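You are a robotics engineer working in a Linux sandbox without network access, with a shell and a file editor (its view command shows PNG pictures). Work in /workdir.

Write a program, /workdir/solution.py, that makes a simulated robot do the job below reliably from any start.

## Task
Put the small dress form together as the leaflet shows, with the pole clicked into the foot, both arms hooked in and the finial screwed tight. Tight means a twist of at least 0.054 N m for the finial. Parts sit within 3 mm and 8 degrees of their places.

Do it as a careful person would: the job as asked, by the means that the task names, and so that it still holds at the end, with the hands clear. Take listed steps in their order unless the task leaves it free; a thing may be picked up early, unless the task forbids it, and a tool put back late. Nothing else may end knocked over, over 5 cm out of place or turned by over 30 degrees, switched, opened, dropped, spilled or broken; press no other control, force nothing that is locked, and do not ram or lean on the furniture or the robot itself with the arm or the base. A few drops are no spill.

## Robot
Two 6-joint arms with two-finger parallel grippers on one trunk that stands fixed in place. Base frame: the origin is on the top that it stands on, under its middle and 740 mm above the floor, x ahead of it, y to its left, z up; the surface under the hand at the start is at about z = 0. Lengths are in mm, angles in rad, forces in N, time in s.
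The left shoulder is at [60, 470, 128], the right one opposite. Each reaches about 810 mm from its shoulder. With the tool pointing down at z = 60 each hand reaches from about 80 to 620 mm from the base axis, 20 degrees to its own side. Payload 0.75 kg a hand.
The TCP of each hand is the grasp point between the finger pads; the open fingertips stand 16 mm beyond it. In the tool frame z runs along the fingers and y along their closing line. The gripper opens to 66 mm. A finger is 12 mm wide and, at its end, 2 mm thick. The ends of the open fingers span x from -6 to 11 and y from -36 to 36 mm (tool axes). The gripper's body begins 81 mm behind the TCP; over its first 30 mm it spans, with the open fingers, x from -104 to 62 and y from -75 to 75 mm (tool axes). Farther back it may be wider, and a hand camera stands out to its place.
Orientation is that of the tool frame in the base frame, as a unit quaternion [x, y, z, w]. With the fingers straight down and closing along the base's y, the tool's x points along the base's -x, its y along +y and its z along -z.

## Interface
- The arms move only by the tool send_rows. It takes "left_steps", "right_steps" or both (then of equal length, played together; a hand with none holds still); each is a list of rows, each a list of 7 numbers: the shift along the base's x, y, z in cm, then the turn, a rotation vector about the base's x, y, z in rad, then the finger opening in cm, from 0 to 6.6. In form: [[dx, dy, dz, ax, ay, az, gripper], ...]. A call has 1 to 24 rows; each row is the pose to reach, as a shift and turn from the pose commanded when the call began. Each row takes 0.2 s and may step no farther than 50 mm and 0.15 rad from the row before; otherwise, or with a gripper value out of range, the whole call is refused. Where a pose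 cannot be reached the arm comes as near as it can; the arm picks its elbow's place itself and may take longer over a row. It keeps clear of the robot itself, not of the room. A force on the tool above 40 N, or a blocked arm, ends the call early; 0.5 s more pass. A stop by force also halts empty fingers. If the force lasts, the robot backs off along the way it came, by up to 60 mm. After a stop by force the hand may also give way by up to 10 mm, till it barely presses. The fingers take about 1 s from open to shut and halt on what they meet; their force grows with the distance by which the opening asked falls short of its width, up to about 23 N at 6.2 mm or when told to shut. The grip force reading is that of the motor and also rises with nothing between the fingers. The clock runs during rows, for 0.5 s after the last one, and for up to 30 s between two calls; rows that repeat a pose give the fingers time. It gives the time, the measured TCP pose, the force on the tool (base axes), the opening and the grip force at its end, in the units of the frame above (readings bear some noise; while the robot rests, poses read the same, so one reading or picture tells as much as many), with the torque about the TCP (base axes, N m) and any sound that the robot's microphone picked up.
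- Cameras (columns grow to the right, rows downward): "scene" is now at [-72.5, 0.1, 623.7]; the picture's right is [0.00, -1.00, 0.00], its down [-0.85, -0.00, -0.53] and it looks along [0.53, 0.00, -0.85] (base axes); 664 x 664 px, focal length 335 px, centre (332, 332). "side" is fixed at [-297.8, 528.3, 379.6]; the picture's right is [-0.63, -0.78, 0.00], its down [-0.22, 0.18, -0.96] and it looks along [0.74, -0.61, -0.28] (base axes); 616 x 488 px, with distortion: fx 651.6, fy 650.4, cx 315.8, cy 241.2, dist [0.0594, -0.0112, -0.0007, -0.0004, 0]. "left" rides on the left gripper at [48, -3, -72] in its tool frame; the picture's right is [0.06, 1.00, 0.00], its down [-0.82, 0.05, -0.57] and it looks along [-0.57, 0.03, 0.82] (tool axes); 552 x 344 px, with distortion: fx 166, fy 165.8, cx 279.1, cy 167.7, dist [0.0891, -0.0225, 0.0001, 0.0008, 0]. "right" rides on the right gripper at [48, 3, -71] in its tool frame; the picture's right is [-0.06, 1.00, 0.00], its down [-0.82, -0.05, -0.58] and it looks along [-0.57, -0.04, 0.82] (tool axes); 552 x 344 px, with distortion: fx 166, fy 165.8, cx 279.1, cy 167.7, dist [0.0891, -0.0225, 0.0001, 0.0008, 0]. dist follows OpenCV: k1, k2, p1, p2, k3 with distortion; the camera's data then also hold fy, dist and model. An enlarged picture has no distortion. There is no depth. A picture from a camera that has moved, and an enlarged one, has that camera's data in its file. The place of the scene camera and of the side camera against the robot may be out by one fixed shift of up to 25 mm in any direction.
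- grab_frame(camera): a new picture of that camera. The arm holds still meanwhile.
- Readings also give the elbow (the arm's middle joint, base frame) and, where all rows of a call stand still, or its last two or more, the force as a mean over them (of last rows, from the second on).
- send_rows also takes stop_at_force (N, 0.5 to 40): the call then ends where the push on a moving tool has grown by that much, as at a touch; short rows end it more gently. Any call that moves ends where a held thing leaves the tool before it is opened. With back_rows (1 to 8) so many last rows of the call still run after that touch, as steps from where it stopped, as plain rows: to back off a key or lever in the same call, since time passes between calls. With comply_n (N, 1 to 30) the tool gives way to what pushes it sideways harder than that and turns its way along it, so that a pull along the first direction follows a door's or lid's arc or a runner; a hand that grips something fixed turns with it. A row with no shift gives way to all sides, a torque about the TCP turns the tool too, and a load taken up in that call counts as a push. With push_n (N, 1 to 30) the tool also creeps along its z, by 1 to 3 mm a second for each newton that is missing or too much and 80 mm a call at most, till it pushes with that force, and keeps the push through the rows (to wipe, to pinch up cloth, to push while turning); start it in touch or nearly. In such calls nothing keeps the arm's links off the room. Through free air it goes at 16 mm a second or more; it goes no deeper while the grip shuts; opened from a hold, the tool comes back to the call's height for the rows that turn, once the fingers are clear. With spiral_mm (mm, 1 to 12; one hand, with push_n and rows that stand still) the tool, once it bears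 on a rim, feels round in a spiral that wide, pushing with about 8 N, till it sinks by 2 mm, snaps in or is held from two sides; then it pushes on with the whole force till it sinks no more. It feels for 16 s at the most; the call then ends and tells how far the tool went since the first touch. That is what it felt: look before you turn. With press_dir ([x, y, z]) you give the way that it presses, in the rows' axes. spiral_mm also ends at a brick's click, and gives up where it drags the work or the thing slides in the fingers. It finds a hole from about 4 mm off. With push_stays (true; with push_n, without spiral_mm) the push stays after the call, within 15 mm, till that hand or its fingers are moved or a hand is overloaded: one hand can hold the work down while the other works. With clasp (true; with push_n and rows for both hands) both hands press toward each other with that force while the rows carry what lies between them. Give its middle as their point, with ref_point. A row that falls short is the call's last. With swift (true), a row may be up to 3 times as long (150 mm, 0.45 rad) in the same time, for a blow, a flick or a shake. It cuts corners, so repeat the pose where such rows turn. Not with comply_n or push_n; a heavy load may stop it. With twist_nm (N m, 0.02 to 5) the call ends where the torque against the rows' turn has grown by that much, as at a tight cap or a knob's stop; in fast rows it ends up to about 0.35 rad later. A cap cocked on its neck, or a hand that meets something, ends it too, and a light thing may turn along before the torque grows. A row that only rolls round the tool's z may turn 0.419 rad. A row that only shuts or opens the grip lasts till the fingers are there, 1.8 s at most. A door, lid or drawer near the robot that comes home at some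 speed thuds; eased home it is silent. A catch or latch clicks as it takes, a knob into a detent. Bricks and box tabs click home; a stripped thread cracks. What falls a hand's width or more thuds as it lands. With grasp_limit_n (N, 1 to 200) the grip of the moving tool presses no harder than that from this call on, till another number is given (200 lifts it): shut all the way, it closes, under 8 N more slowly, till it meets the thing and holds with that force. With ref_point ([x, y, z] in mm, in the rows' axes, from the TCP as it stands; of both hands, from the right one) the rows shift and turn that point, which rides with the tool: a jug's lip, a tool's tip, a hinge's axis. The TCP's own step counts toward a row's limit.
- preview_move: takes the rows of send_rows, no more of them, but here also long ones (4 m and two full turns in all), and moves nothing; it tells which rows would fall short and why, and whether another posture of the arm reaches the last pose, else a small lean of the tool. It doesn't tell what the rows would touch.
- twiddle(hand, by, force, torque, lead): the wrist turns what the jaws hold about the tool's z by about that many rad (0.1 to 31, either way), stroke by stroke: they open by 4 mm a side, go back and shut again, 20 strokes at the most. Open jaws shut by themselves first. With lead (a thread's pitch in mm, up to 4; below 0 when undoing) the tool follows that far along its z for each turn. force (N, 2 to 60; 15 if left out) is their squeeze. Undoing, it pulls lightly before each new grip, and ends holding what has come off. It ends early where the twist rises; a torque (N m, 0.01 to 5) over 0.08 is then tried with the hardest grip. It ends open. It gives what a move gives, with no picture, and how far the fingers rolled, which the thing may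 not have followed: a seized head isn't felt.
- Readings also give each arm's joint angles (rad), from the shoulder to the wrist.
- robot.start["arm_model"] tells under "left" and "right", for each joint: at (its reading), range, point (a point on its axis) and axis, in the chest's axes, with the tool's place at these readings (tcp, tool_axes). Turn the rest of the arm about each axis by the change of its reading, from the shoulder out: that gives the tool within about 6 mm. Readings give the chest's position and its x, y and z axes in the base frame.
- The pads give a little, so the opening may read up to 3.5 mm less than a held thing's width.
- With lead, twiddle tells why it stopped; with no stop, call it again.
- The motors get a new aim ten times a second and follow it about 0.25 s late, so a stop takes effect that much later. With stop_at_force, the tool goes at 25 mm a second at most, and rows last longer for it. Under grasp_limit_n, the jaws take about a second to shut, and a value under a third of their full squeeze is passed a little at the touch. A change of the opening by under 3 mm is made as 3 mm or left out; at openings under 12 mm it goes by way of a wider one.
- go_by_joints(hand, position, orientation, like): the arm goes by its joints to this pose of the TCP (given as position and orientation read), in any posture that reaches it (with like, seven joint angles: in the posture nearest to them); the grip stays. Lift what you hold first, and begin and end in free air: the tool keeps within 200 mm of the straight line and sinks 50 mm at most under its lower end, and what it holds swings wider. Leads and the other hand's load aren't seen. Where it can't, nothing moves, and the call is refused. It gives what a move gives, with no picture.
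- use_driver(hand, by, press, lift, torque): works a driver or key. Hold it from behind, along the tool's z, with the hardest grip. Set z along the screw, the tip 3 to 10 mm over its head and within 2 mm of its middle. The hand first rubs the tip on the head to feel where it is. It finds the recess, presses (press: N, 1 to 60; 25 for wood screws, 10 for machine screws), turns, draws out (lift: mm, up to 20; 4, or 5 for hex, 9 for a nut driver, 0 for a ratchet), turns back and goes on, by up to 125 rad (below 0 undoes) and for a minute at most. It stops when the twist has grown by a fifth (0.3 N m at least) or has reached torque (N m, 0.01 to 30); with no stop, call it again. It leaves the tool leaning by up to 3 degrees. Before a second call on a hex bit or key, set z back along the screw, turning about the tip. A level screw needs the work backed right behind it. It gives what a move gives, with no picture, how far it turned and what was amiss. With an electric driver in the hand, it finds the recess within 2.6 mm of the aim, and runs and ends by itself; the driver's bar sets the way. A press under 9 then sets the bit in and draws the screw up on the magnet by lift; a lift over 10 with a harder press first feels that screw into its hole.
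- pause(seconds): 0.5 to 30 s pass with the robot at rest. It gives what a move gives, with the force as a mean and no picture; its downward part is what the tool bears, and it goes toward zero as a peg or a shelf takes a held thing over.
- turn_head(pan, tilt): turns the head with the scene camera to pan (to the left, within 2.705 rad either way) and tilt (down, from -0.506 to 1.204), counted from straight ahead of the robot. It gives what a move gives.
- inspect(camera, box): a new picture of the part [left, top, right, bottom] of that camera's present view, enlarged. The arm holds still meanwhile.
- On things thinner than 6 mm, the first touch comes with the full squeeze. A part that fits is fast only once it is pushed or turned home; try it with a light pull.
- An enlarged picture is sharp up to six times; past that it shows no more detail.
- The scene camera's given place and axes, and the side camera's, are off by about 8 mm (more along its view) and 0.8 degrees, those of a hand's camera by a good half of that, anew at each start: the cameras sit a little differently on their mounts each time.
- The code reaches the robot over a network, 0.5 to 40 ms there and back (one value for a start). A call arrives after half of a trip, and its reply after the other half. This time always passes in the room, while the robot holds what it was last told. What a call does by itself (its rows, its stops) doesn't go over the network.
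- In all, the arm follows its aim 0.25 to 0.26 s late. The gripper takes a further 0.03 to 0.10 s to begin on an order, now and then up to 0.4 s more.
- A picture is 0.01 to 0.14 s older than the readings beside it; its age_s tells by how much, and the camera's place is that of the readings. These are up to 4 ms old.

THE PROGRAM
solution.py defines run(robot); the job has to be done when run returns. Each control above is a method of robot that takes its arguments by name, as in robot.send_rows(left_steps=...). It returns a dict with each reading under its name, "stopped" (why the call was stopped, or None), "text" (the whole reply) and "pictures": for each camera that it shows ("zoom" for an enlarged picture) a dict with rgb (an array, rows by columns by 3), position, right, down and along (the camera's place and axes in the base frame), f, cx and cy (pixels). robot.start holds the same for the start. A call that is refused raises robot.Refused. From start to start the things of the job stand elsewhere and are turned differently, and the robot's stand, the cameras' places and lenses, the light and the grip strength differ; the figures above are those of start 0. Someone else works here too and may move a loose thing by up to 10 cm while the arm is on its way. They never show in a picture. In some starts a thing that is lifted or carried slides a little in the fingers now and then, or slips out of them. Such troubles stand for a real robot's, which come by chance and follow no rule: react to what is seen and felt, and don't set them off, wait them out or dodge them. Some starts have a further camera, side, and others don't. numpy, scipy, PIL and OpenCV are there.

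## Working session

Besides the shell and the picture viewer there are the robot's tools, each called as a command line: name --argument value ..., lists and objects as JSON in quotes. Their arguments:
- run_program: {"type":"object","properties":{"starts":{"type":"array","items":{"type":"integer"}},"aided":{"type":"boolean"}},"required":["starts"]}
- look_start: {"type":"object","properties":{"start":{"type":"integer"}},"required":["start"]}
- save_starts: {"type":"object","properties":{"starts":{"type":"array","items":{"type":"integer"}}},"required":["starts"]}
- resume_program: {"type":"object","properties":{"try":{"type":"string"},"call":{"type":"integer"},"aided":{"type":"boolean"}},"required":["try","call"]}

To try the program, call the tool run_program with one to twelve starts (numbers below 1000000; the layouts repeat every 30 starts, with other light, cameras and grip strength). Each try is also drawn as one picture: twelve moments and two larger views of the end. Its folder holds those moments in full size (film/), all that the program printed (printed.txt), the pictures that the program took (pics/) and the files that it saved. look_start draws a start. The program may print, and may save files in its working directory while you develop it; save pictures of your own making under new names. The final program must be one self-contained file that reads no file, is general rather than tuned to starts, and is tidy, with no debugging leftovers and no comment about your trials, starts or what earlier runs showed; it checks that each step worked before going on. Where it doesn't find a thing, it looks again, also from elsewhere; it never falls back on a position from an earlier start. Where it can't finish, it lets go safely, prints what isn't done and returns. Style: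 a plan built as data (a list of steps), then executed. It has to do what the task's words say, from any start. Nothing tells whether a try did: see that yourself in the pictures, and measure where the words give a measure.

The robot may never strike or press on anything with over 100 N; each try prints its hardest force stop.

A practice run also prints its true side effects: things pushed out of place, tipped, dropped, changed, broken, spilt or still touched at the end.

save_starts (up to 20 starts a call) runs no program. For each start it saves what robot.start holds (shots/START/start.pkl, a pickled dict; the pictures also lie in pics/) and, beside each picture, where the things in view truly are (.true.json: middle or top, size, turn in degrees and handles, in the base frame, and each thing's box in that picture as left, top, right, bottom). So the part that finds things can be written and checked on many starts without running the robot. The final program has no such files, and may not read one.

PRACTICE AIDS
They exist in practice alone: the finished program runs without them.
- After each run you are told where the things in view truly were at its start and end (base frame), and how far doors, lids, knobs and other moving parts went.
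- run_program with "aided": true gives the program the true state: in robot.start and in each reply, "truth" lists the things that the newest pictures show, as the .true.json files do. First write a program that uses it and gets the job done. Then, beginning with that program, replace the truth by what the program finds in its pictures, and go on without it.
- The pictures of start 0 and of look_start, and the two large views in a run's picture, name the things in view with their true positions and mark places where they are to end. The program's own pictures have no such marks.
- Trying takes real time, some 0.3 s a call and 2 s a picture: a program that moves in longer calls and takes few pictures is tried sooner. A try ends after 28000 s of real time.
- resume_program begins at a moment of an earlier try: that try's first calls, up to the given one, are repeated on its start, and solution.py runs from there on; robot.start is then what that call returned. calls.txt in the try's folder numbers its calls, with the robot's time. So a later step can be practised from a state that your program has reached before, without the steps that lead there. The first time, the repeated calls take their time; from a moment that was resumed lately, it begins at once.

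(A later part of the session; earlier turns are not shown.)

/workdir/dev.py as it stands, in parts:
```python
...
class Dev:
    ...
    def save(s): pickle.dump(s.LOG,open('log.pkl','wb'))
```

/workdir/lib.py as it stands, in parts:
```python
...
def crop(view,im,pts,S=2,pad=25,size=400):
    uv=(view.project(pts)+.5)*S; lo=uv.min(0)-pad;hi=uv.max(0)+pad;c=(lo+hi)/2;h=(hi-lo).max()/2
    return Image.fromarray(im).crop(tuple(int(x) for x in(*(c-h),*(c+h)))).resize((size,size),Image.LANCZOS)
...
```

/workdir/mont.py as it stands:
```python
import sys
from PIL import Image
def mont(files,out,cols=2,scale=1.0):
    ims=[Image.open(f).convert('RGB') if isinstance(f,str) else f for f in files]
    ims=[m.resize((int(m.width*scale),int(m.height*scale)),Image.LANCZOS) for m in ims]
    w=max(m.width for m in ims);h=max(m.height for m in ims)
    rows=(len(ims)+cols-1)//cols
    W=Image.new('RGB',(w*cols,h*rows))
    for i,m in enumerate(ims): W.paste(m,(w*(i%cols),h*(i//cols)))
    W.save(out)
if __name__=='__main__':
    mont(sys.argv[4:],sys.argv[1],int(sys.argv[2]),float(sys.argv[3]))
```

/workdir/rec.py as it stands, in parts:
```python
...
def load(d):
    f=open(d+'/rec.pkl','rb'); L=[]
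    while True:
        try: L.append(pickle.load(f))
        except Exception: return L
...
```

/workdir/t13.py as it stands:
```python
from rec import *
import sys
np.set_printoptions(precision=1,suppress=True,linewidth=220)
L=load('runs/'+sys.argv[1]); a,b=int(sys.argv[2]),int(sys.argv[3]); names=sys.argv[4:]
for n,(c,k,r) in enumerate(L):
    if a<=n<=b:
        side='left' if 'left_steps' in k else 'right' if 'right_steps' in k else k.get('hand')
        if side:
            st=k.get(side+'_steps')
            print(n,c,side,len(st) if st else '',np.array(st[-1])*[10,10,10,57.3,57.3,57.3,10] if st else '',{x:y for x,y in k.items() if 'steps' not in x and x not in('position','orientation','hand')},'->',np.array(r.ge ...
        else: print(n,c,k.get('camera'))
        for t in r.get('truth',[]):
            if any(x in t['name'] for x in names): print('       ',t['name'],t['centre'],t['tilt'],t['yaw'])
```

run_program --starts '[2,3,7]' --aided true

```text
start 2: the program ran to its end; ended at 336 s after 237 calls; force stops 1, the hardest at 40 N; side effects: none; picture: runs/030_start2/film.png
truly, at the start (base frame, mm): wooden stem middle [260.0, -171.0, 24.0], turned 175.0 degrees; hip block middle [316.0, 217.0, 28.0], turned -172.0 degrees; waist block middle [460.0, -206.0, 23.0], turned 63.0 degrees; chest block middle [399.0, -341.0, 26.0], turned 87.0 degrees; shoulder block middle [426.0, 246.0, 23.0], turned -131.0 degrees; neck block middle [118.0, -9.0, 11.0], turned 126.0 degrees; neck plate middle [499.0, 141.0, 14.0], turned 164.0 degrees; padded arm middle [280.0, -42.0, 17.0], turned 0.0 degrees; padded arm middle [466.0, -38.0, 17.0], turned -180.0 degrees; square pole middle [485.0, 95.0, 123.0], turned -90.0 degrees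; finial middle [468.0, -319.0, 22.0], turned -131.0 degrees; dress form foot middle [380.0, -40.0, 32.0], turned -90.0 degrees; brown project board middle [470.0, -40.0, 19.0], turned -90.0 degrees; leaflet middle [634.0, -40.0, 142.0], turned -90.0 degrees
truly, at the end (base frame, mm): wooden stem middle [380.0, -39.0, 69.0], turned -91.0 degrees; hip block middle [316.0, 217.0, 28.0], turned -172.0 degrees; waist block middle [460.0, -206.0, 23.0], turned 63.0 degrees; chest block middle [399.0, -341.0, 26.0], turned 87.0 degrees; shoulder block middle [426.0, 246.0, 23.0], turned -131.0 degrees; neck block middle [118.0, -9.0, 11.0], turned 126.0 degrees; neck plate middle [499.0, 141.0, 14.0], turned 164.0 degrees; padded arm middle [280.0, -42.0, 17.0], turned 0.0 degrees; padded arm middle [466.0, -38.0, 17.0], turned -180.0 degrees; square pole middle [380.0, -40.0, 138.0], turned -90.0 degrees; finial middle [468.0, -319.0, 22.0], turned -131.0 degrees; dress form foot middle [380.0, -40.0, 32.0], turned -90.0 degrees; brown project board middle [470.0, -40.0, 19.0], turned -90.0 degrees; leaflet middle [634.0, -40.0, 142.0], turned -90.0 degrees
orm 0 0.92 [0.0, 0.0, -0.0, -0.0, 0.0, 0.2]
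plan pole [('left', 'goal', 9, [-0.04, -0.77, -0.64])]
regard pole 0.92 [-0.7, 0.4, 0.8, 0.3, 0.7, -2.2] [-1.2, -0.5, 0.2]
regard foot 0.92 [0.0, -0.1, -0.1, 0.0, -0.1, -0.0] [-1.2, -0.5, 0.2]
[f4]line up 0 [1.0, 0.6, -13.4] 0.41
regard pole 0.78 [0.3, -0.9, 2.8, -0.1, 0.1, -0.7] [-1.5, -0.1, -2.5]
regard foot 0.91 [-0.0, 0.0, -0.1, -0.0, 0.1, 0.4] [-1.5, -0.1, -2.5]
[f5]line up 1 [-0.5, 0.8, -1.0] 1.43
regard pole 0.9 [-0.0, 0.5, -2.7, -0.2, -0.1, 0.1] [-1.3, -1.0, 0.2]
regard foot 0.93 [0.0, 0.1, -0.1, -0.0, 0.0, -0.4] [-1.3, -1.0, 0.2]
[f6]line up 2 [0.3, 1.0, 2.1] 0.37
regard pole 0.91 [-0.2, -0.3, -0.3, -0.1, -0.1, -0.0] [-1.1, -0.9, 0.3]
regard foot 0.92 [0.1, -0.0, -0.1, 0.0, -0.1, -0.2] [-1.1, -0.9, 0.3]
[f7]sink 15 [-0.5, -0.0, 23.6, 0.1, 0.3, 0.1] [-5.6, 7.9, 0.1]
sink -9 [0.8, -1.7, 1.7, -0.8, -0.4, 0.1] [-1.2, 2.5, 3.4]
regard pole 0.85 [-1.8, 1.6, 0.0, 1.5, 0.7, 0.3] [0.1, -1.4, -0.0]
[f8]press 8 {'comply_n': 2} None None [-12.2, 15.5, 8.5] [-0.2, -3.5, 98.7]
sits pole 0.85 [0.6, -0.7, -0.1, -0.2, 0.1, -5.2]
[f9]STATE p5 call 156
===== 5 click the pole home call 156 cpu 49 real 237
form 0 0.82 [-0.1, -0.0, -0.1, -0.1, -0.1, -0.2]
spot pole 0.77 [0.0, 0.2, 0.3, -0.2, -0.1, 5.7] [0.4, 0.3, -0.4]
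[f10]spot pole 0.88 [0.0, 0.3, 0.0, 0.2, 0.1, 0.5] [0.1, 0.6, 0.4]
[f11]HEARD snap
press 10 {'comply_n': 2} None snap [9.0, 4.3, 18.3] [0.5, -1.3, 263.1]
STATE p6 call 181
===== 6 slide on the stem call 181 cpu 50 real 261
form 0 0.85 [-0.0, 0.1, -0.1, 0.1, -0.2, 0.0]
plan wooden stem [('right', 'goal', 32, [0.01, 0.82, -0.57])]
spot wooden stem 0.88 [0.2, -0.0, -0.3, 0.1, 0.1, -0.1] [0.1, 0.2, 0.6]
[f12]spot wooden stem 0.98 [0.2, -0.1, 0.0, 0.0, -0.0, -0.1] [0.4, -0.2, 0.5]
[f13]take wooden stem opening 30.2 32.0
regard wooden stem 0.98 [-0.9, 0.1, -0.3, 0.0, 0.2, 0.0] [0.3, -0.4, 0.5]
[f14]regard wooden stem 0.95 [-0.8, -0.2, 1.3, -0.2, -0.1, 0.3] [1.1, 0.4, -0.9]
regard pole 0.85 [-1.4, -0.2, -0.1, 0.0, -0.0, -0.2] [1.1, 0.4, -0.9]
[f15]line up 0 [-0.2, 0.2, -13.8] 0.46
regard wooden stem 0.94 [-0.2, 0.3, -0.4, -0.1, 0.1, -0.2] [1.2, 0.5, -0.5]
regard pole 0.79 [0.1, -0.1, -0.0, -0.0, -0.0, -0.1] [1.2, 0.5, -0.5]
[f16]sink 181 [-0.6, -0.2, 180.2, 0.1, 0.1, 0.1] [3.4, 1.8, 7.5]
sink -3 [-0.3, 0.5, 0.7, 0.4, -0.1, -0.0] [-14.6, -11.3, 6.6]
regard wooden stem 0.97 [0.8, -0.1, -0.2, -0.3, -0.1, -0.2] [0.5, 0.4, -0.2]
[f17]sits wooden stem 0.93 [0.4, 0.4, 0.3, 0.2, 0.3, -1.0]
[f18]STATE p7 call 237
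DONE 237 333

start 3: the program ran to its end; ended at 318 s after 201 calls; force stops 0; side effects: none; picture: runs/030_start3/film.png
truly, at the start (base frame, mm): wooden stem middle [120.0, -115.0, 24.0], turned -90.0 degrees; hip block middle [181.0, 298.0, 28.0], turned 41.0 degrees; waist block middle [351.0, -264.0, 23.0], turned -14.0 degrees; chest block middle [138.0, -248.0, 26.0], turned 148.0 degrees; shoulder block middle [276.0, 252.0, 23.0], turned 88.0 degrees; neck block middle [85.0, 126.0, 20.0], turned 29.0 degrees; neck plate middle [266.0, 115.0, 14.0], turned 5.0 degrees; padded arm middle [130.0, 8.0, 17.0], turned 0.0 degrees; padded arm middle [316.0, 12.0, 17.0], turned -180.0 degrees; square pole middle [331.0, 145.0, 123.0], turned -90.0 degrees; finial middle [226.0, -204.0, 22.0], turned 70.0 degrees; leaflet middle [484.0, 10.0, 142.0], turned -90.0 degrees; brown project board middle [320.0, 10.0, 19.0], turned -90.0 degrees; dress form foot middle [230.0, 10.0, 32.0], turned -90.0 degrees
truly, at the end (base frame, mm): wooden stem middle [229.0, 10.0, 69.0], turned 0.0 degrees; hip block middle [179.0, 298.0, 28.0], turned 41.0 degrees; waist block middle [351.0, -263.0, 23.0], turned -14.0 degrees; chest block middle [138.0, -248.0, 26.0], turned 148.0 degrees; shoulder block middle [274.0, 253.0, 23.0], turned 89.0 degrees; neck block middle [83.0, 126.0, 20.0], turned 29.0 degrees; neck plate middle [265.0, 116.0, 14.0], turned 5.0 degrees; padded arm middle [129.0, 8.0, 17.0], turned 0.0 degrees; padded arm middle [315.0, 13.0, 17.0], turned -180.0 degrees; square pole middle [229.0, 10.0, 138.0], turned 179.0 degrees; finial middle [226.0, -203.0, 22.0], turned 70.0 degrees; dress form foot middle [229.0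, 10.0, 32.0], turned -90.0 degrees; brown project board middle [319.0, 11.0, 19.0], turned -90.0 degrees; leaflet middle [483.0, 11.0, 142.0], turned -90.0 degrees
=== 3 measure the right arm call 55 cpu 45 real 124
calibrated right 7 7 [-0.1, 0.2, -0.1, 0.4, 1.3, -1.3]
STATE p4 call 79
===== 4 set the pole into the foot call 79 cpu 47 real 155
plan pole [('left', 'goal', 9, [0.0, -0.82, -0.57])]
spot pole 0.87 [-0.3, -0.1, 0.4, -0.0, 0.0, 0.0] [1.9, 0.2, 2.3]
[f1]spot pole 0.93 [0.5, -0.0, 0.0, -0.0, -0.1, -0.0] [1.2, -0.1, 0.0]
[f2]take pole opening 8.1 9.0
regard pole 0.88 [0.3, -0.7, -0.3, -0.7, -0.6, 0.0] [0.5, 0.1, -0.6]
[f3]regard pole 0.89 [0.7, 2.1, -1.1, 0.5, -0.2, 0.4] [-0.4, -0.5, 0.3]
regard foot 0.93 [-1.1, 0.5, -0.1, -0.1, 0.1, 0.0] [-0.4, -0.5, 0.3]
[f4]line up 0 [-2.6, -4.0, -6.1] 0.58
regard pole 0.89 [0.2, -0.1, -0.8, -0.0, -0.1, 0.0] [-0.5, -0.6, 0.2]
regard foot 0.92 [-0.1, 0.0, -0.1, -0.0, 0.1, 0.2] [-0.5, -0.6, 0.2]
[f5]sink 23 [-0.1, -0.3, 23.0, -0.1, 0.1, 0.2] [-3.7, 6.2, 3.0]
sink -2 [0.0, -0.8, -0.8, -0.2, 0.1, 0.0] [-0.5, -2.9, 4.8]
regard pole 0.85 [-0.1, 1.0, 1.7, 0.8, -0.5, 0.1] [0.2, -1.1, -0.0]
[f6]press 8 {'comply_n': 2} None None [-3.9, 10.5, 11.9] [-0.5, -3.0, 96.9]
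sits pole 0.9 [0.0, -0.1, 1.2, 0.9, 0.1, 0.2]
[f7]STATE p5 call 121
===== 5 click the pole home call 121 cpu 50 real 208
form 0 0.82 [-0.3, -0.1, 0.0, 0.8, 0.2, -0.6]
spot pole 0.83 [0.5, 0.1, 0.5, 0.9, 0.0, 0.7] [0.3, -0.1, 0.3]
[f8]spot pole 0.93 [0.0, 0.2, 0.0, 0.3, -0.0, 0.2] [0.1, 0.6, 0.5]
[f9]HEARD snap
press 10 {'comply_n': 2} None snap [3.6, 4.6, 18.1] [-0.7, -2.6, 264.8]
STATE p6 call 145
===== 6 slide on the stem call 145 cpu 51 real 233
form 0 0.8 [0.3, -0.2, -0.0, -1.1, -0.3, 1.3]
plan wooden stem [('right', 'goal', 32, [-0.42, 0.7, -0.57])]
spot wooden stem 0.9 [-0.5, 0.1, -0.5, 0.1, -0.1, 0.0] [-0.1, 0.0, 0.3]
[f10]spot wooden stem 0.99 [-0.0, 0.0, 0.0, -0.0, 0.3, 0.1] [-0.0, 0.1, 0.4]
[f11]take wooden stem opening 30.2 32.0
regard wooden stem 0.97 [-0.3, -0.3, 0.3, 0.1, 0.0, 0.2] [0.3, 0.3, -0.5]
[f12]regard wooden stem 0.97 [-0.4, 0.0, 0.1, 0.1, -0.2, -0.2] [0.2, 0.3, -0.7]
regard pole 0.78 [-1.5, 0.2, -0.0, -1.1, 0.0, -0.6] [0.2, 0.3, -0.7]
[f13]line up 0 [-0.8, 1.1, -11.4] 0.52
regard wooden stem 0.97 [0.2, 0.0, -0.8, 0.1, 0.2, 0.5] [-0.0, 0.4, 0.2]
regard pole 0.74 [0.4, -0.2, 0.0, -0.1, 0.0, -0.1] [-0.0, 0.4, 0.2]
[f14]sink 175 [-0.1, 0.3, 179.0, 0.2, -0.3, 0.1] [1.2, 2.5, 5.8]
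sink -2 [-0.2, 1.2, 1.9, 0.5, 0.2, 0.1] [1.8, 3.1, 5.9]
regard wooden stem 0.99 [-0.1, 0.2, 0.5, 0.5, 0.3, 0.2] [-0.0, 0.2, -0.3]
[f15]sits wooden stem 0.93 [0.1, 1.4, 0.2, 1.2, -0.0, 0.6]
[f16]STATE p7 call 201
DONE 201 310

start 7: the program ran to its end; ended at 368 s after 266 calls; force stops 0; side effects: none; picture: runs/030_start7/film.png
truly, at the start (base frame, mm): wooden stem middle [276.0, -53.0, 24.0], turned -175.0 degrees; hip block middle [390.0, 320.0, 28.0], turned 6.0 degrees; waist block middle [475.0, -160.0, 23.0], turned -102.0 degrees; chest block middle [351.0, -207.0, 26.0], turned 113.0 degrees; shoulder block middle [370.0, 185.0, 23.0], turned -6.0 degrees; neck block middle [224.0, 229.0, 20.0], turned 9.0 degrees; neck plate middle [451.0, -61.0, 14.0], turned 175.0 degrees; padded arm middle [280.0, 58.0, 17.0], turned 0.0 degrees; padded arm middle [466.0, 62.0, 17.0], turned -180.0 degrees; square pole middle [485.0, 195.0, 123.0], turned -90.0 degrees; finial middle [466.0, -255.0, 22.0], turned -61.0 degrees; dress form foot middle [380.0, 60.0, 32.0], turned -90.0 degrees; brown project board middle [470.0, 60.0, 19.0], turned -90.0 degrees; leaflet middle [634.0, 60.0, 142.0], turned -90.0 degrees
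truly, at the end (base frame, mm): wooden stem middle [276.0, -53.0, 24.0], turned -175.0 degrees; hip block middle [390.0, 320.0, 28.0], turned 7.0 degrees; waist block middle [475.0, -160.0, 23.0], turned -102.0 degrees; chest block middle [351.0, -207.0, 26.0], turned 113.0 degrees; shoulder block middle [370.0, 185.0, 23.0], turned -6.0 degrees; neck block middle [224.0, 229.0, 20.0], turned 9.0 degrees; neck plate middle [451.0, -61.0, 14.0], turned 176.0 degrees; padded arm middle [280.0, 58.0, 17.0], turned 0.0 degrees; padded arm middle [466.0, 62.0, 17.0], turned -180.0 degrees; square pole middle [381.0, 58.0, 139.0], turned 180.0 degrees; finial middle [466.0, -255.0, 22.0], turned -61.0 degrees
86, 2, 17], 88, -180), ('square p', [1, -2, 139], 1, 180), ('finial', [86, -315, 22], 0, -61), ('dress fo', [0, 0, 32], 0, -90), ('brown pr', [90, 0, 19], 0, -90)]
STATE t206 call 206
board [-0.0, 0.2, 0.0, 0.0, 0.0, -0.0]
form 0 0.53 [0.1, 0.0, -0.1, -0.0, -0.1, -0.1]
spot pole 0.22 [0.3, -3.9, 0.2, -1.2, -0.1, 3.3] [-0.3, -0.2, 0.5]
[f13]click the pole home: the pole is not where it was
TROUBLE in click the pole home call 224
[('wooden s', [-104, -113, 24], 0, -175), ('hip bloc', [10, 260, 28], 0, 7), ('waist bl', [95, -220, 23], 0, -102), ('chest bl', [-29, -267, 26], 0, 113), ('shoulder', [-10, 125, 23], 0, -6), ('neck blo', [-156, 169, 20], 0, 9), ('neck pla', [71, -121, 14], 0, 176), ('padded a', [-100, -2, 17], 88, 0), ('padded a', [86, 2, 17], 88, -180), ('square p', [1, -2, 139], 1, 180), ('finial', [86, -315, 22], 0, -61), ('dress fo', [0, 0, 32], 0, -90), ('brown pr', [90, 0, 19], 0, -90)]
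STATE t224 call 224
board [-0.0, 0.2, 0.0, 0.0, 0.0, -0.0]
form 0 0.53 [0.0, -0.0, -0.1, -0.0, -0.1, 0.2]
spot pole 0.23 [0.2, -4.1, 0.2, -1.2, -0.0, 2.3] [-0.4, 0.2, 0.3]
[f14]click the pole home: the pole is not where it was
TROUBLE in click the pole home call 242
[('wooden s', [-104, -113, 24], 0, -175), ('hip bloc', [10, 260, 28], 0, 7), ('waist bl', [95, -220, 23], 0, -102), ('chest bl', [-29, -267, 26], 0, 113), ('shoulder', [-10, 125, 23], 0, -6), ('neck blo', [-156, 169, 20], 0, 9), ('neck pla', [71, -121, 14], 0, 176), ('padded a', [-100, -2, 17], 88, 0), ('padded a', [86, 2, 17], 88, -180), ('square p', [1, -2, 139], 1, 180), ('finial', [86, -315, 22], 0, -61), ('dress fo', [0, 0, 32], 0, -90), ('brown pr', [90, 0, 19], 0, -90)]
STATE t242 call 242
board [-0.0, 0.2, 0.0, 0.0, 0.0, -0.0]
form 0 0.54 [-0.1, 0.0, -0.1, -0.1, -0.1, -0.3]
spot pole 0.22 [0.0, -3.8, 0.3, -1.2, -0.0, 3.2] [-0.3, 0.8, 0.6]
[f15]click the pole home: the pole is not where it was
TROUBLE in click the pole home call 260
[('wooden s', [-104, -113, 24], 0, -175), ('hip bloc', [10, 260, 28], 0, 7), ('waist bl', [95, -220, 23], 0, -102), ('chest bl', [-29, -267, 26], 0, 113), ('shoulder', [-10, 125, 23], 0, -6), ('neck blo', [-156, 169, 20], 0, 9), ('neck pla', [71, -121, 14], 0, 176), ('padded a', [-100, -2, 17], 88, 0), ('padded a', [86, 2, 17], 88, -180), ('square p', [1, -2, 139], 1, 180), ('finial', [86, -315, 22], 0, -61), ('dress fo', [0, 0, 32], 0, -90), ('brown pr', [90, 0, 19], 0, -90)]
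STATE t260 call 260
board [-0.0, 0.2, 0.0, 0.0, 0.0, -0.0]
GAVE UP click the pole home
```

```bash
cd /workdir && sed -n '/===== 4/,/\[f4\]/p' runs/030_start2/printed.txt | cut -c1-230; sed -n '/===== 4/,/\[f12\]/p' runs/030_start7/printed.txt | cut -c1-200 | grep -v "^\[('wood" | head -40; sort -k3 -n /tmp/mem.txt | grep Mem | tail -1; grep -v Mem /tmp/mem.txt | sed -n '10p;20p'; python3 - <<'E'
from rec import *
L=load('runs/030_start3'); last=None
for n,(c,k,r) in enumerate(L):
    t=[t['centre'] for t in r.get('truth',[]) if 'board' in t['name']]
    if t and t!=last: print(n,c,t); last=t
E
```

```text
===== 4 set the pole into the foot call 76 cpu 43 real 147
plan pole [('left', 'goal', 9, [-0.0, -0.82, -0.57])]
spot pole 0.79 [0.3, 0.1, 0.2, 0.0, -0.2, 0.1] [0.2, -1.4, -0.3]
[f1]spot pole 0.82 [0.2, -0.8, -0.0, 0.2, 0.1, -0.1] [0.4, -2.0, -0.0]
[f2]take pole opening 8.2 9.0
STOPPED left stopped in row 16 (left hand): the force on the tool passed its limit at 40 N (the readings are from after the stop); the commanded pose is now the measured one [1.0, -0.5, 2.9] None
set the pole into the foot: the pole did not come up
TROUBLE in set the pole into the foot call 96
[('wooden s', [-120, -131, 24], 0, 175), ('hip bloc', [-64, 257, 28], 0, -172), ('waist bl', [80, -166, 23], 0, 63), ('chest bl', [19, -301, 26], 0, 87), ('shoulder', [46, 286, 23], 0, -131), ('neck blo', [-262, 31, 11], 0, 126), 
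STATE t96 call 96
regard pole 0.86 [2.8, -2.3, -1.8, -4.7, -1.8, 1.6] [-1.1, 0.4, 0.0]
[f3]board [0.0, -0.0, 0.0, 0.0, 0.0, -0.0]
form 0 0.92 [0.0, 0.0, -0.0, -0.0, 0.0, 0.2]
plan pole [('left', 'goal', 9, [-0.04, -0.77, -0.64])]
regard pole 0.92 [-0.7, 0.4, 0.8, 0.3, 0.7, -2.2] [-1.2, -0.5, 0.2]
regard foot 0.92 [0.0, -0.1, -0.1, 0.0, -0.1, -0.0] [-1.2, -0.5, 0.2]
[f4]line up 0 [1.0, 0.6, -13.4] 0.41
===== 4 set the pole into the foot call 81 cpu 34 real 139
plan pole [('left', 'goal', 9, [0.01, -0.87, -0.5])]
spot pole 0.89 [2.9, 0.8, -0.9, 0.1, -0.3, -0.3] [4.6, -0.7, 0.0]
[f1]spot pole 0.9 [0.3, -0.2, 0.0, -0.1, 0.2, 0.0] [0.8, -0.6, 0.0]
[f2]take pole opening 8.3 9.0
regard pole 0.85 [-1.5, 0.3, 0.6, 0.0, -1.2, -0.1] [0.5, -0.2, -0.2]
[f3]regard pole 0.84 [0.7, 1.8, 1.1, 0.2, 0.0, -0.3] [-1.1, -0.3, 0.2]
regard foot 0.91 [0.1, -0.1, -0.1, -0.1, 0.1, -0.3] [-1.1, -0.3, 0.2]
[f4]line up 0 [-0.9, -2.5, -12.0] 0.59
regard pole 0.86 [-0.1, 0.1, -0.4, 0.0, -0.0, -0.1] [-1.1, -0.5, 0.3]
regard foot 0.92 [0.1, 0.0, -0.1, -0.1, 0.0, -0.0] [-1.1, -0.5, 0.3]
[f5]sink 23 [0.2, -0.1, 23.2, 0.0, 0.0, 0.2] [1.1, -0.6, 4.0]
sink -1 [0.3, -0.5, 1.4, 0.0, 0.3, 0.3] [-1.6, -0.4, 5.6]
regard pole 0.93 [-1.8, 0.6, 0.1, 0.6, 0.8, 0.0] [0.1, -1.6, -0.0]
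[f6]press 8 {'comply_n': 2} None None [-6.2, 7.4, 10.8] [0.9, -4.0, 94.3]
sits pole 0.85 [-0.6, -0.0, 1.0, 0.1, 0.1, -0.2]
[f7]STATE p5 call 126
===== 5 click the pole home call 126 cpu 38 real 189
form 0 0.85 [-0.5, -0.1, 0.0, -0.1, 0.2, 0.0]
spot pole 0.7 [0.8, 0.9, -0.1, -0.0, -0.2, 5.4] [-1.1, -2.9, -0.4]
[f8]spot pole 0.65 [-0.5, 0.3, 0.1, -1.0, 0.1, -0.1] [-1.4, 0.7, 1.5]
[f9]press 10 {'comply_n': 2} stopped in row 3 (left hand): the held thing left the tool; the commanded pose is now the measured one None [-5.4, 3.7, -4.8] [0.3, 9.6, 265.0]
press 14 {'comply_n': 2} None None [5.6, -0.3, 18.8] [1.3, 10.0, 253.7]
press 18 {'comply_n': 2} None None [6.7, 0.0, 23.8] [2.4, 9.9, 253.4]
press 22 {'comply_n': 2} None None [1.6, 2.7, 6.1] [2.2, 13.5, 214.8]
press 26 {'comply_n': 2} None None [2.0, 3.7, 6.2] [2.5, 13.4, 142.1]
press 30 {'comply_n': 2} None None [4.0, 3.5, 7.8] [5.6, 13.8, 75.5]
click the pole home: the pole did not click
TROUBLE in click the pole home call 159
STATE t159 call 159
board [-0.0, 0.2, 0.0, 0.0, 0.0, -0.0]
form 0 0.77 [-0.6, -0.6, 0.0, 0.7, 0.1, 1.5]
spot pole 0.74 [0.1, 0.0, 0.6, 0.7, 0.1, -0.2] [-1.1, 8.4, 4.5]
[f10]spot pole 0.63 [-0.1, 0.7, 0.1, -0.8, -0.1, -0.4] [-0.3, 1.9, 2.3]
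[f11]click the pole home: the pole did not click
TROUBLE in click the pole home call 188
STATE t188 call 188
board [-0.0, 0.2, 0.0, 0.0, 0.0, -0.0]
form 0 0.54 [0.8, 0.2, -0.1, -0.0, -0.1, -1.1]
spot pole 0.24 [-0.0, -4.0, 0.9, -1.3, -0.1, 0.9] [-0.5, 0.2, 2.1]
Mem:            3984        1083        2791          13         336        2901
317468 46.1 python3.13 307292 50.8 python3.13 114220 45.4 python3.13 17392  0.2 python3.13 
134736 28.3 python3.13 133844 22.4 python3.13 133400 26.2 python3.13 17444  0.3 python3.13 
0 start [[320.0, 10.0, 19.0]]
94 send_rows [[319.0, 11.0, 19.0]]
```

```bash
cd /workdir && python3 t13.py 030_start2 90 99 pole | cut -c1-330; python3 t13.py 030_start3 88 95 pole| cut -c1-200;  python3 t13.py 030_start7 136 152 pole| cut -c1-240
```

```text
90 send_rows left 6 [  3.3 -19.7 -11.8  -0.2  -0.1   0.4  21. ] {} -> [486.2  96.   80.4] F [-11.7   7.7   3.3] w 20.8 0.1  
        square pole [485.0, 95.0, 123.0] 0 -90.0
91 inspect left
        square pole [485.0, 95.0, 123.0] 0 -90.0
92 send_rows left 1 [ 0.1 -1.  -1.   0.6 -0.3 -0.3 21. ] {} -> [486.3  93.5  79. ] F [-10.5   7.6   3. ] w 20.8 0.2  
        square pole [485.0, 95.0, 123.0] 0 -90.0
93 send_rows left 1 [ 0.7  2.   9.2 -0.9 -0.   0.2 21. ] {} -> [486.9  94.   80.3] F [-4.7  1.6 -1.3] w 20.8 0.0  
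        square pole [485.0, 95.0, 123.0] 0 -90.0
94 send_rows left 2 [0. 0. 0. 0. 0. 0. 0.] {'grasp_limit_n': 200} -> [486.4  94.3  80.9] F [-9.8  3.  -0.3] w 8.2 32.8  
        square pole [486.0, 95.0, 123.0] 1 -85.0
95 send_rows left 19 [-3.6  1.4 97.2  0.2 -0.4 -0.5  0. ] {} -> [487.3  95.7  98.5] F [ 1.  -0.5  2.9] w 8.3 32.9 stopped in row 16 (left hand): the force on the tool passed its limit at 40 N (the readings are from after the stop); the commanded pose is now the measured one 
        square pole [487.0, 99.0, 140.0] 2 -85.0
96 go_by_joints left   {} -> [487.5  95.7  98.4] F [-0.1  1.3 -2.7] w 8.2 33.2  
        square pole [487.0, 99.0, 140.0] 2 -85.0
97 send_rows left 2 [0. 0. 0. 0. 0. 0. 0.] {} -> [487.5  95.7  98.4] F [-0.9  0.2 -2.2] w 8.2 33.0  
        square pole [487.0, 99.0, 140.0] 2 -85.0
98 send_rows left 6 [-0.   0.2 36.7 -0.3 -0.9 -0.2  0. ] {} -> [487.1  96.4 118.4] F [ 0.1 -0.7 -9.4] w 8.2 33.0  
        square pole [488.0, 99.0, 160.0] 3 -85.0
99 inspect left
        square pole [488.0, 99.0, 160.0] 3 -85.0
88 inspect scene
        square pole [331.0, 145.0, 123.0] 2 -90.0
89 send_rows left 5 [ 24.6  -1.1 -14.   -0.1   0.4  -0.3  21. ] {} -> [309.4 141.   92.4] F [-3.2  8.3  4.2] w 21.6 0.0  
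        square pole [331.0, 145.0, 123.0] 2 -90.0
90 send_rows left 6 [ 18.7   0.2 -12.2   0.2   0.1  -0.   21. ] {} -> [327.4 140.3  79.9] F [-4.6 10.   3.6] w 21.6 0.0  
        square pole [331.0, 145.0, 123.0] 2 -90.0
91 inspect left
        square pole [331.0, 145.0, 123.0] 2 -90.0
92 send_rows left 1 [-1.5  4.7 -6.4  0.8  0.3 -0.  21. ] {} -> [327.9 141.5  76.4] F [-2.3 -1.1  5.4] w 21.6 0.1  
        square pole [331.0, 145.0, 123.0] 2 -90.0
93 send_rows left 2 [0. 0. 0. 0. 0. 0. 0.] {'grasp_limit_n': 200} -> [327.9 141.8  76.1] F [-1.2  0.7  5.5] w 8.1 33.0  
        square pole [332.0, 148.0, 123.0] 2 -90.0
94 send_rows left 18 [ -0.3  -2.1 105.7  -1.9  -0.9  -0.    0. ] {} -> [327.6 140.9 162.9] F [  2.   -0.7 -10.8] w 8.1 32.8  
        square pole [331.0, 146.0, 208.0] 2 -90.0
95 inspect left
        square pole [331.0, 146.0, 208.0] 2 -90.0
136 inspect scene
        square pole [380.0, 60.0, 139.0] 0 -180.0
137 send_rows left 24 [ 124.7 -238.2  -26.1  -31.9  -25.5  -73.8   18. ] {} -> [349.9 167.5 304.7] F [-8.9  6.7 -6.1] w 17.2 0.0  
        square pole [380.0, 60.0, 139.0] 0 -180.0
138 send_rows left 6 [ 28.7 -65.4  -7.2 -10.9 -12.3 -11.7  18. ] {} -> [378.6 101.3 296.4] F [-9.8  8.7 -5. ] w 17.2 0.0  
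        square pole [380.0, 60.0, 139.0] 0 -180.0
139 inspect left
        square pole [380.0, 60.0, 139.0] 0 -180.0
140 inspect scene
        square pole [380.0, 60.0, 139.0] 0 -180.0
141 send_rows left 2 [-9.   3.   5.  -0.1 -0.8  5.7 18. ] {} -> [376.  100.1 291.3] F [14.4 -8.7  4.8] w 17.2 0.1  
        square pole [380.0, 60.0, 139.0] 0 -180.0
142 send_rows left 1 [ 1.  -1.1  7.2 -0.6 -0.7  0.1 18. ] {} -> [376.1  99.9 293. ] F [ 1.9 -0.8 -6.4] w 17.2 0.1  
        square pole [380.0, 60.0, 139.0] 0 -180.0
143 send_rows left 5 [  5.  -25.5 -28.8   0.4   1.4  -0.2  18. ] {} -> [375.3  77.3 279.8] F [-9.5  9.1 -3.6] w 17.2 0.0  
        square pole [380.0, 60.0, 139.0] 0 -180.0
144 send_rows left 1 [ 1.4  3.6 -7.5  0.6  0.7  0.4 18. ] {} -> [376.6  79.  276.6] F [ 0.6 -1.5  6.4] w 17.2 0.0  
        square pole [380.0, 60.0, 139.0] 0 -180.0
145 send_rows left 6 [  1.2 -20.1  -7.9  -0.4  -0.9  -0.4  18. ] {} -> [377.8  59.9 264.1] F [-8.3  9.3 -4.1] w 17.2 0.0  
        square pole [380.0, 60.0, 139.0] 0 -180.0
146 inspect left
        square pole [380.0, 60.0, 139.0] 0 -180.0
147 send_rows left 1 [-4.5 14.7  8.3 -1.2 -0.  -0.1 18. ] {} -> [379.5  69.5 260.6] F [ 12.6 -11.3   2.5] w 17.2 0.1  
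        square pole [380.0, 60.0, 139.0] 0 -180.0
148 send_rows left 1 [-1.1 -1.5  2.3 -0.3 -0.3 -0.1 18. ] {} -> [377.9  70.1 262.2] F [10.3 -9.1  1.4] w 17.2 0.1  
        square pole [380.0, 60.0, 139.0] 0 -180.0
149 send_rows left 1 [ 2.5 -1.2  3.8 -0.1 -0.7  0.1 18. ] {} -> [378.3  69.7 263.8] F [ 0.   0.5 -5. ] w 17.2 0.0  
        square pole [380.0, 60.0, 139.0] 0 -180.0
150 send_rows left 2 [0. 0. 0. 0. 0. 0. 0.] {'grasp_limit_n': 200} -> [379.2  69.1 265.8] F [ 6.3 -3.1  0.5] w 4.6 25.4  
        square pole [381.0, 60.0, 139.0] 0 177.0
151 send_rows left 12 [0. 0. 0. 0. 0. 0. 0.] {'push_n': 10, 'press_dir': [0, 0, -1], 'comply_n': 2} -> [379.3  69.  264.4] F [-5.4  3.7 -4.8] w 0.0 18.3 stopped in row 3 (left hand): the held thing left the tool; the commanded pose is now t
        square pole [380.0, 58.0, 139.0] 1 -180.0
152 send_rows left 12 [0. 0. 0. 0. 0. 0. 0.] {'push_n': 14, 'press_dir': [0, 0, -1], 'comply_n': 2} -> [380.1  69.3 253.1] F [ 5.6 -0.3 18.8] w 0.0 18.1  
        square pole [379.0, 57.0, 139.0] 1 -180.0
```

```bash
cd /workdir && python3 mont.py m1.png 1 0.85 runs/030_start7/fit008.jpg runs/030_start7/fit009.jpg && python3 -c "
from PIL import Image
im=Image.open('/workdir/m1.png'); im.crop((0,0,im.width,870)).save('/workdir/m1.png')"
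```

```text
(no output)
```

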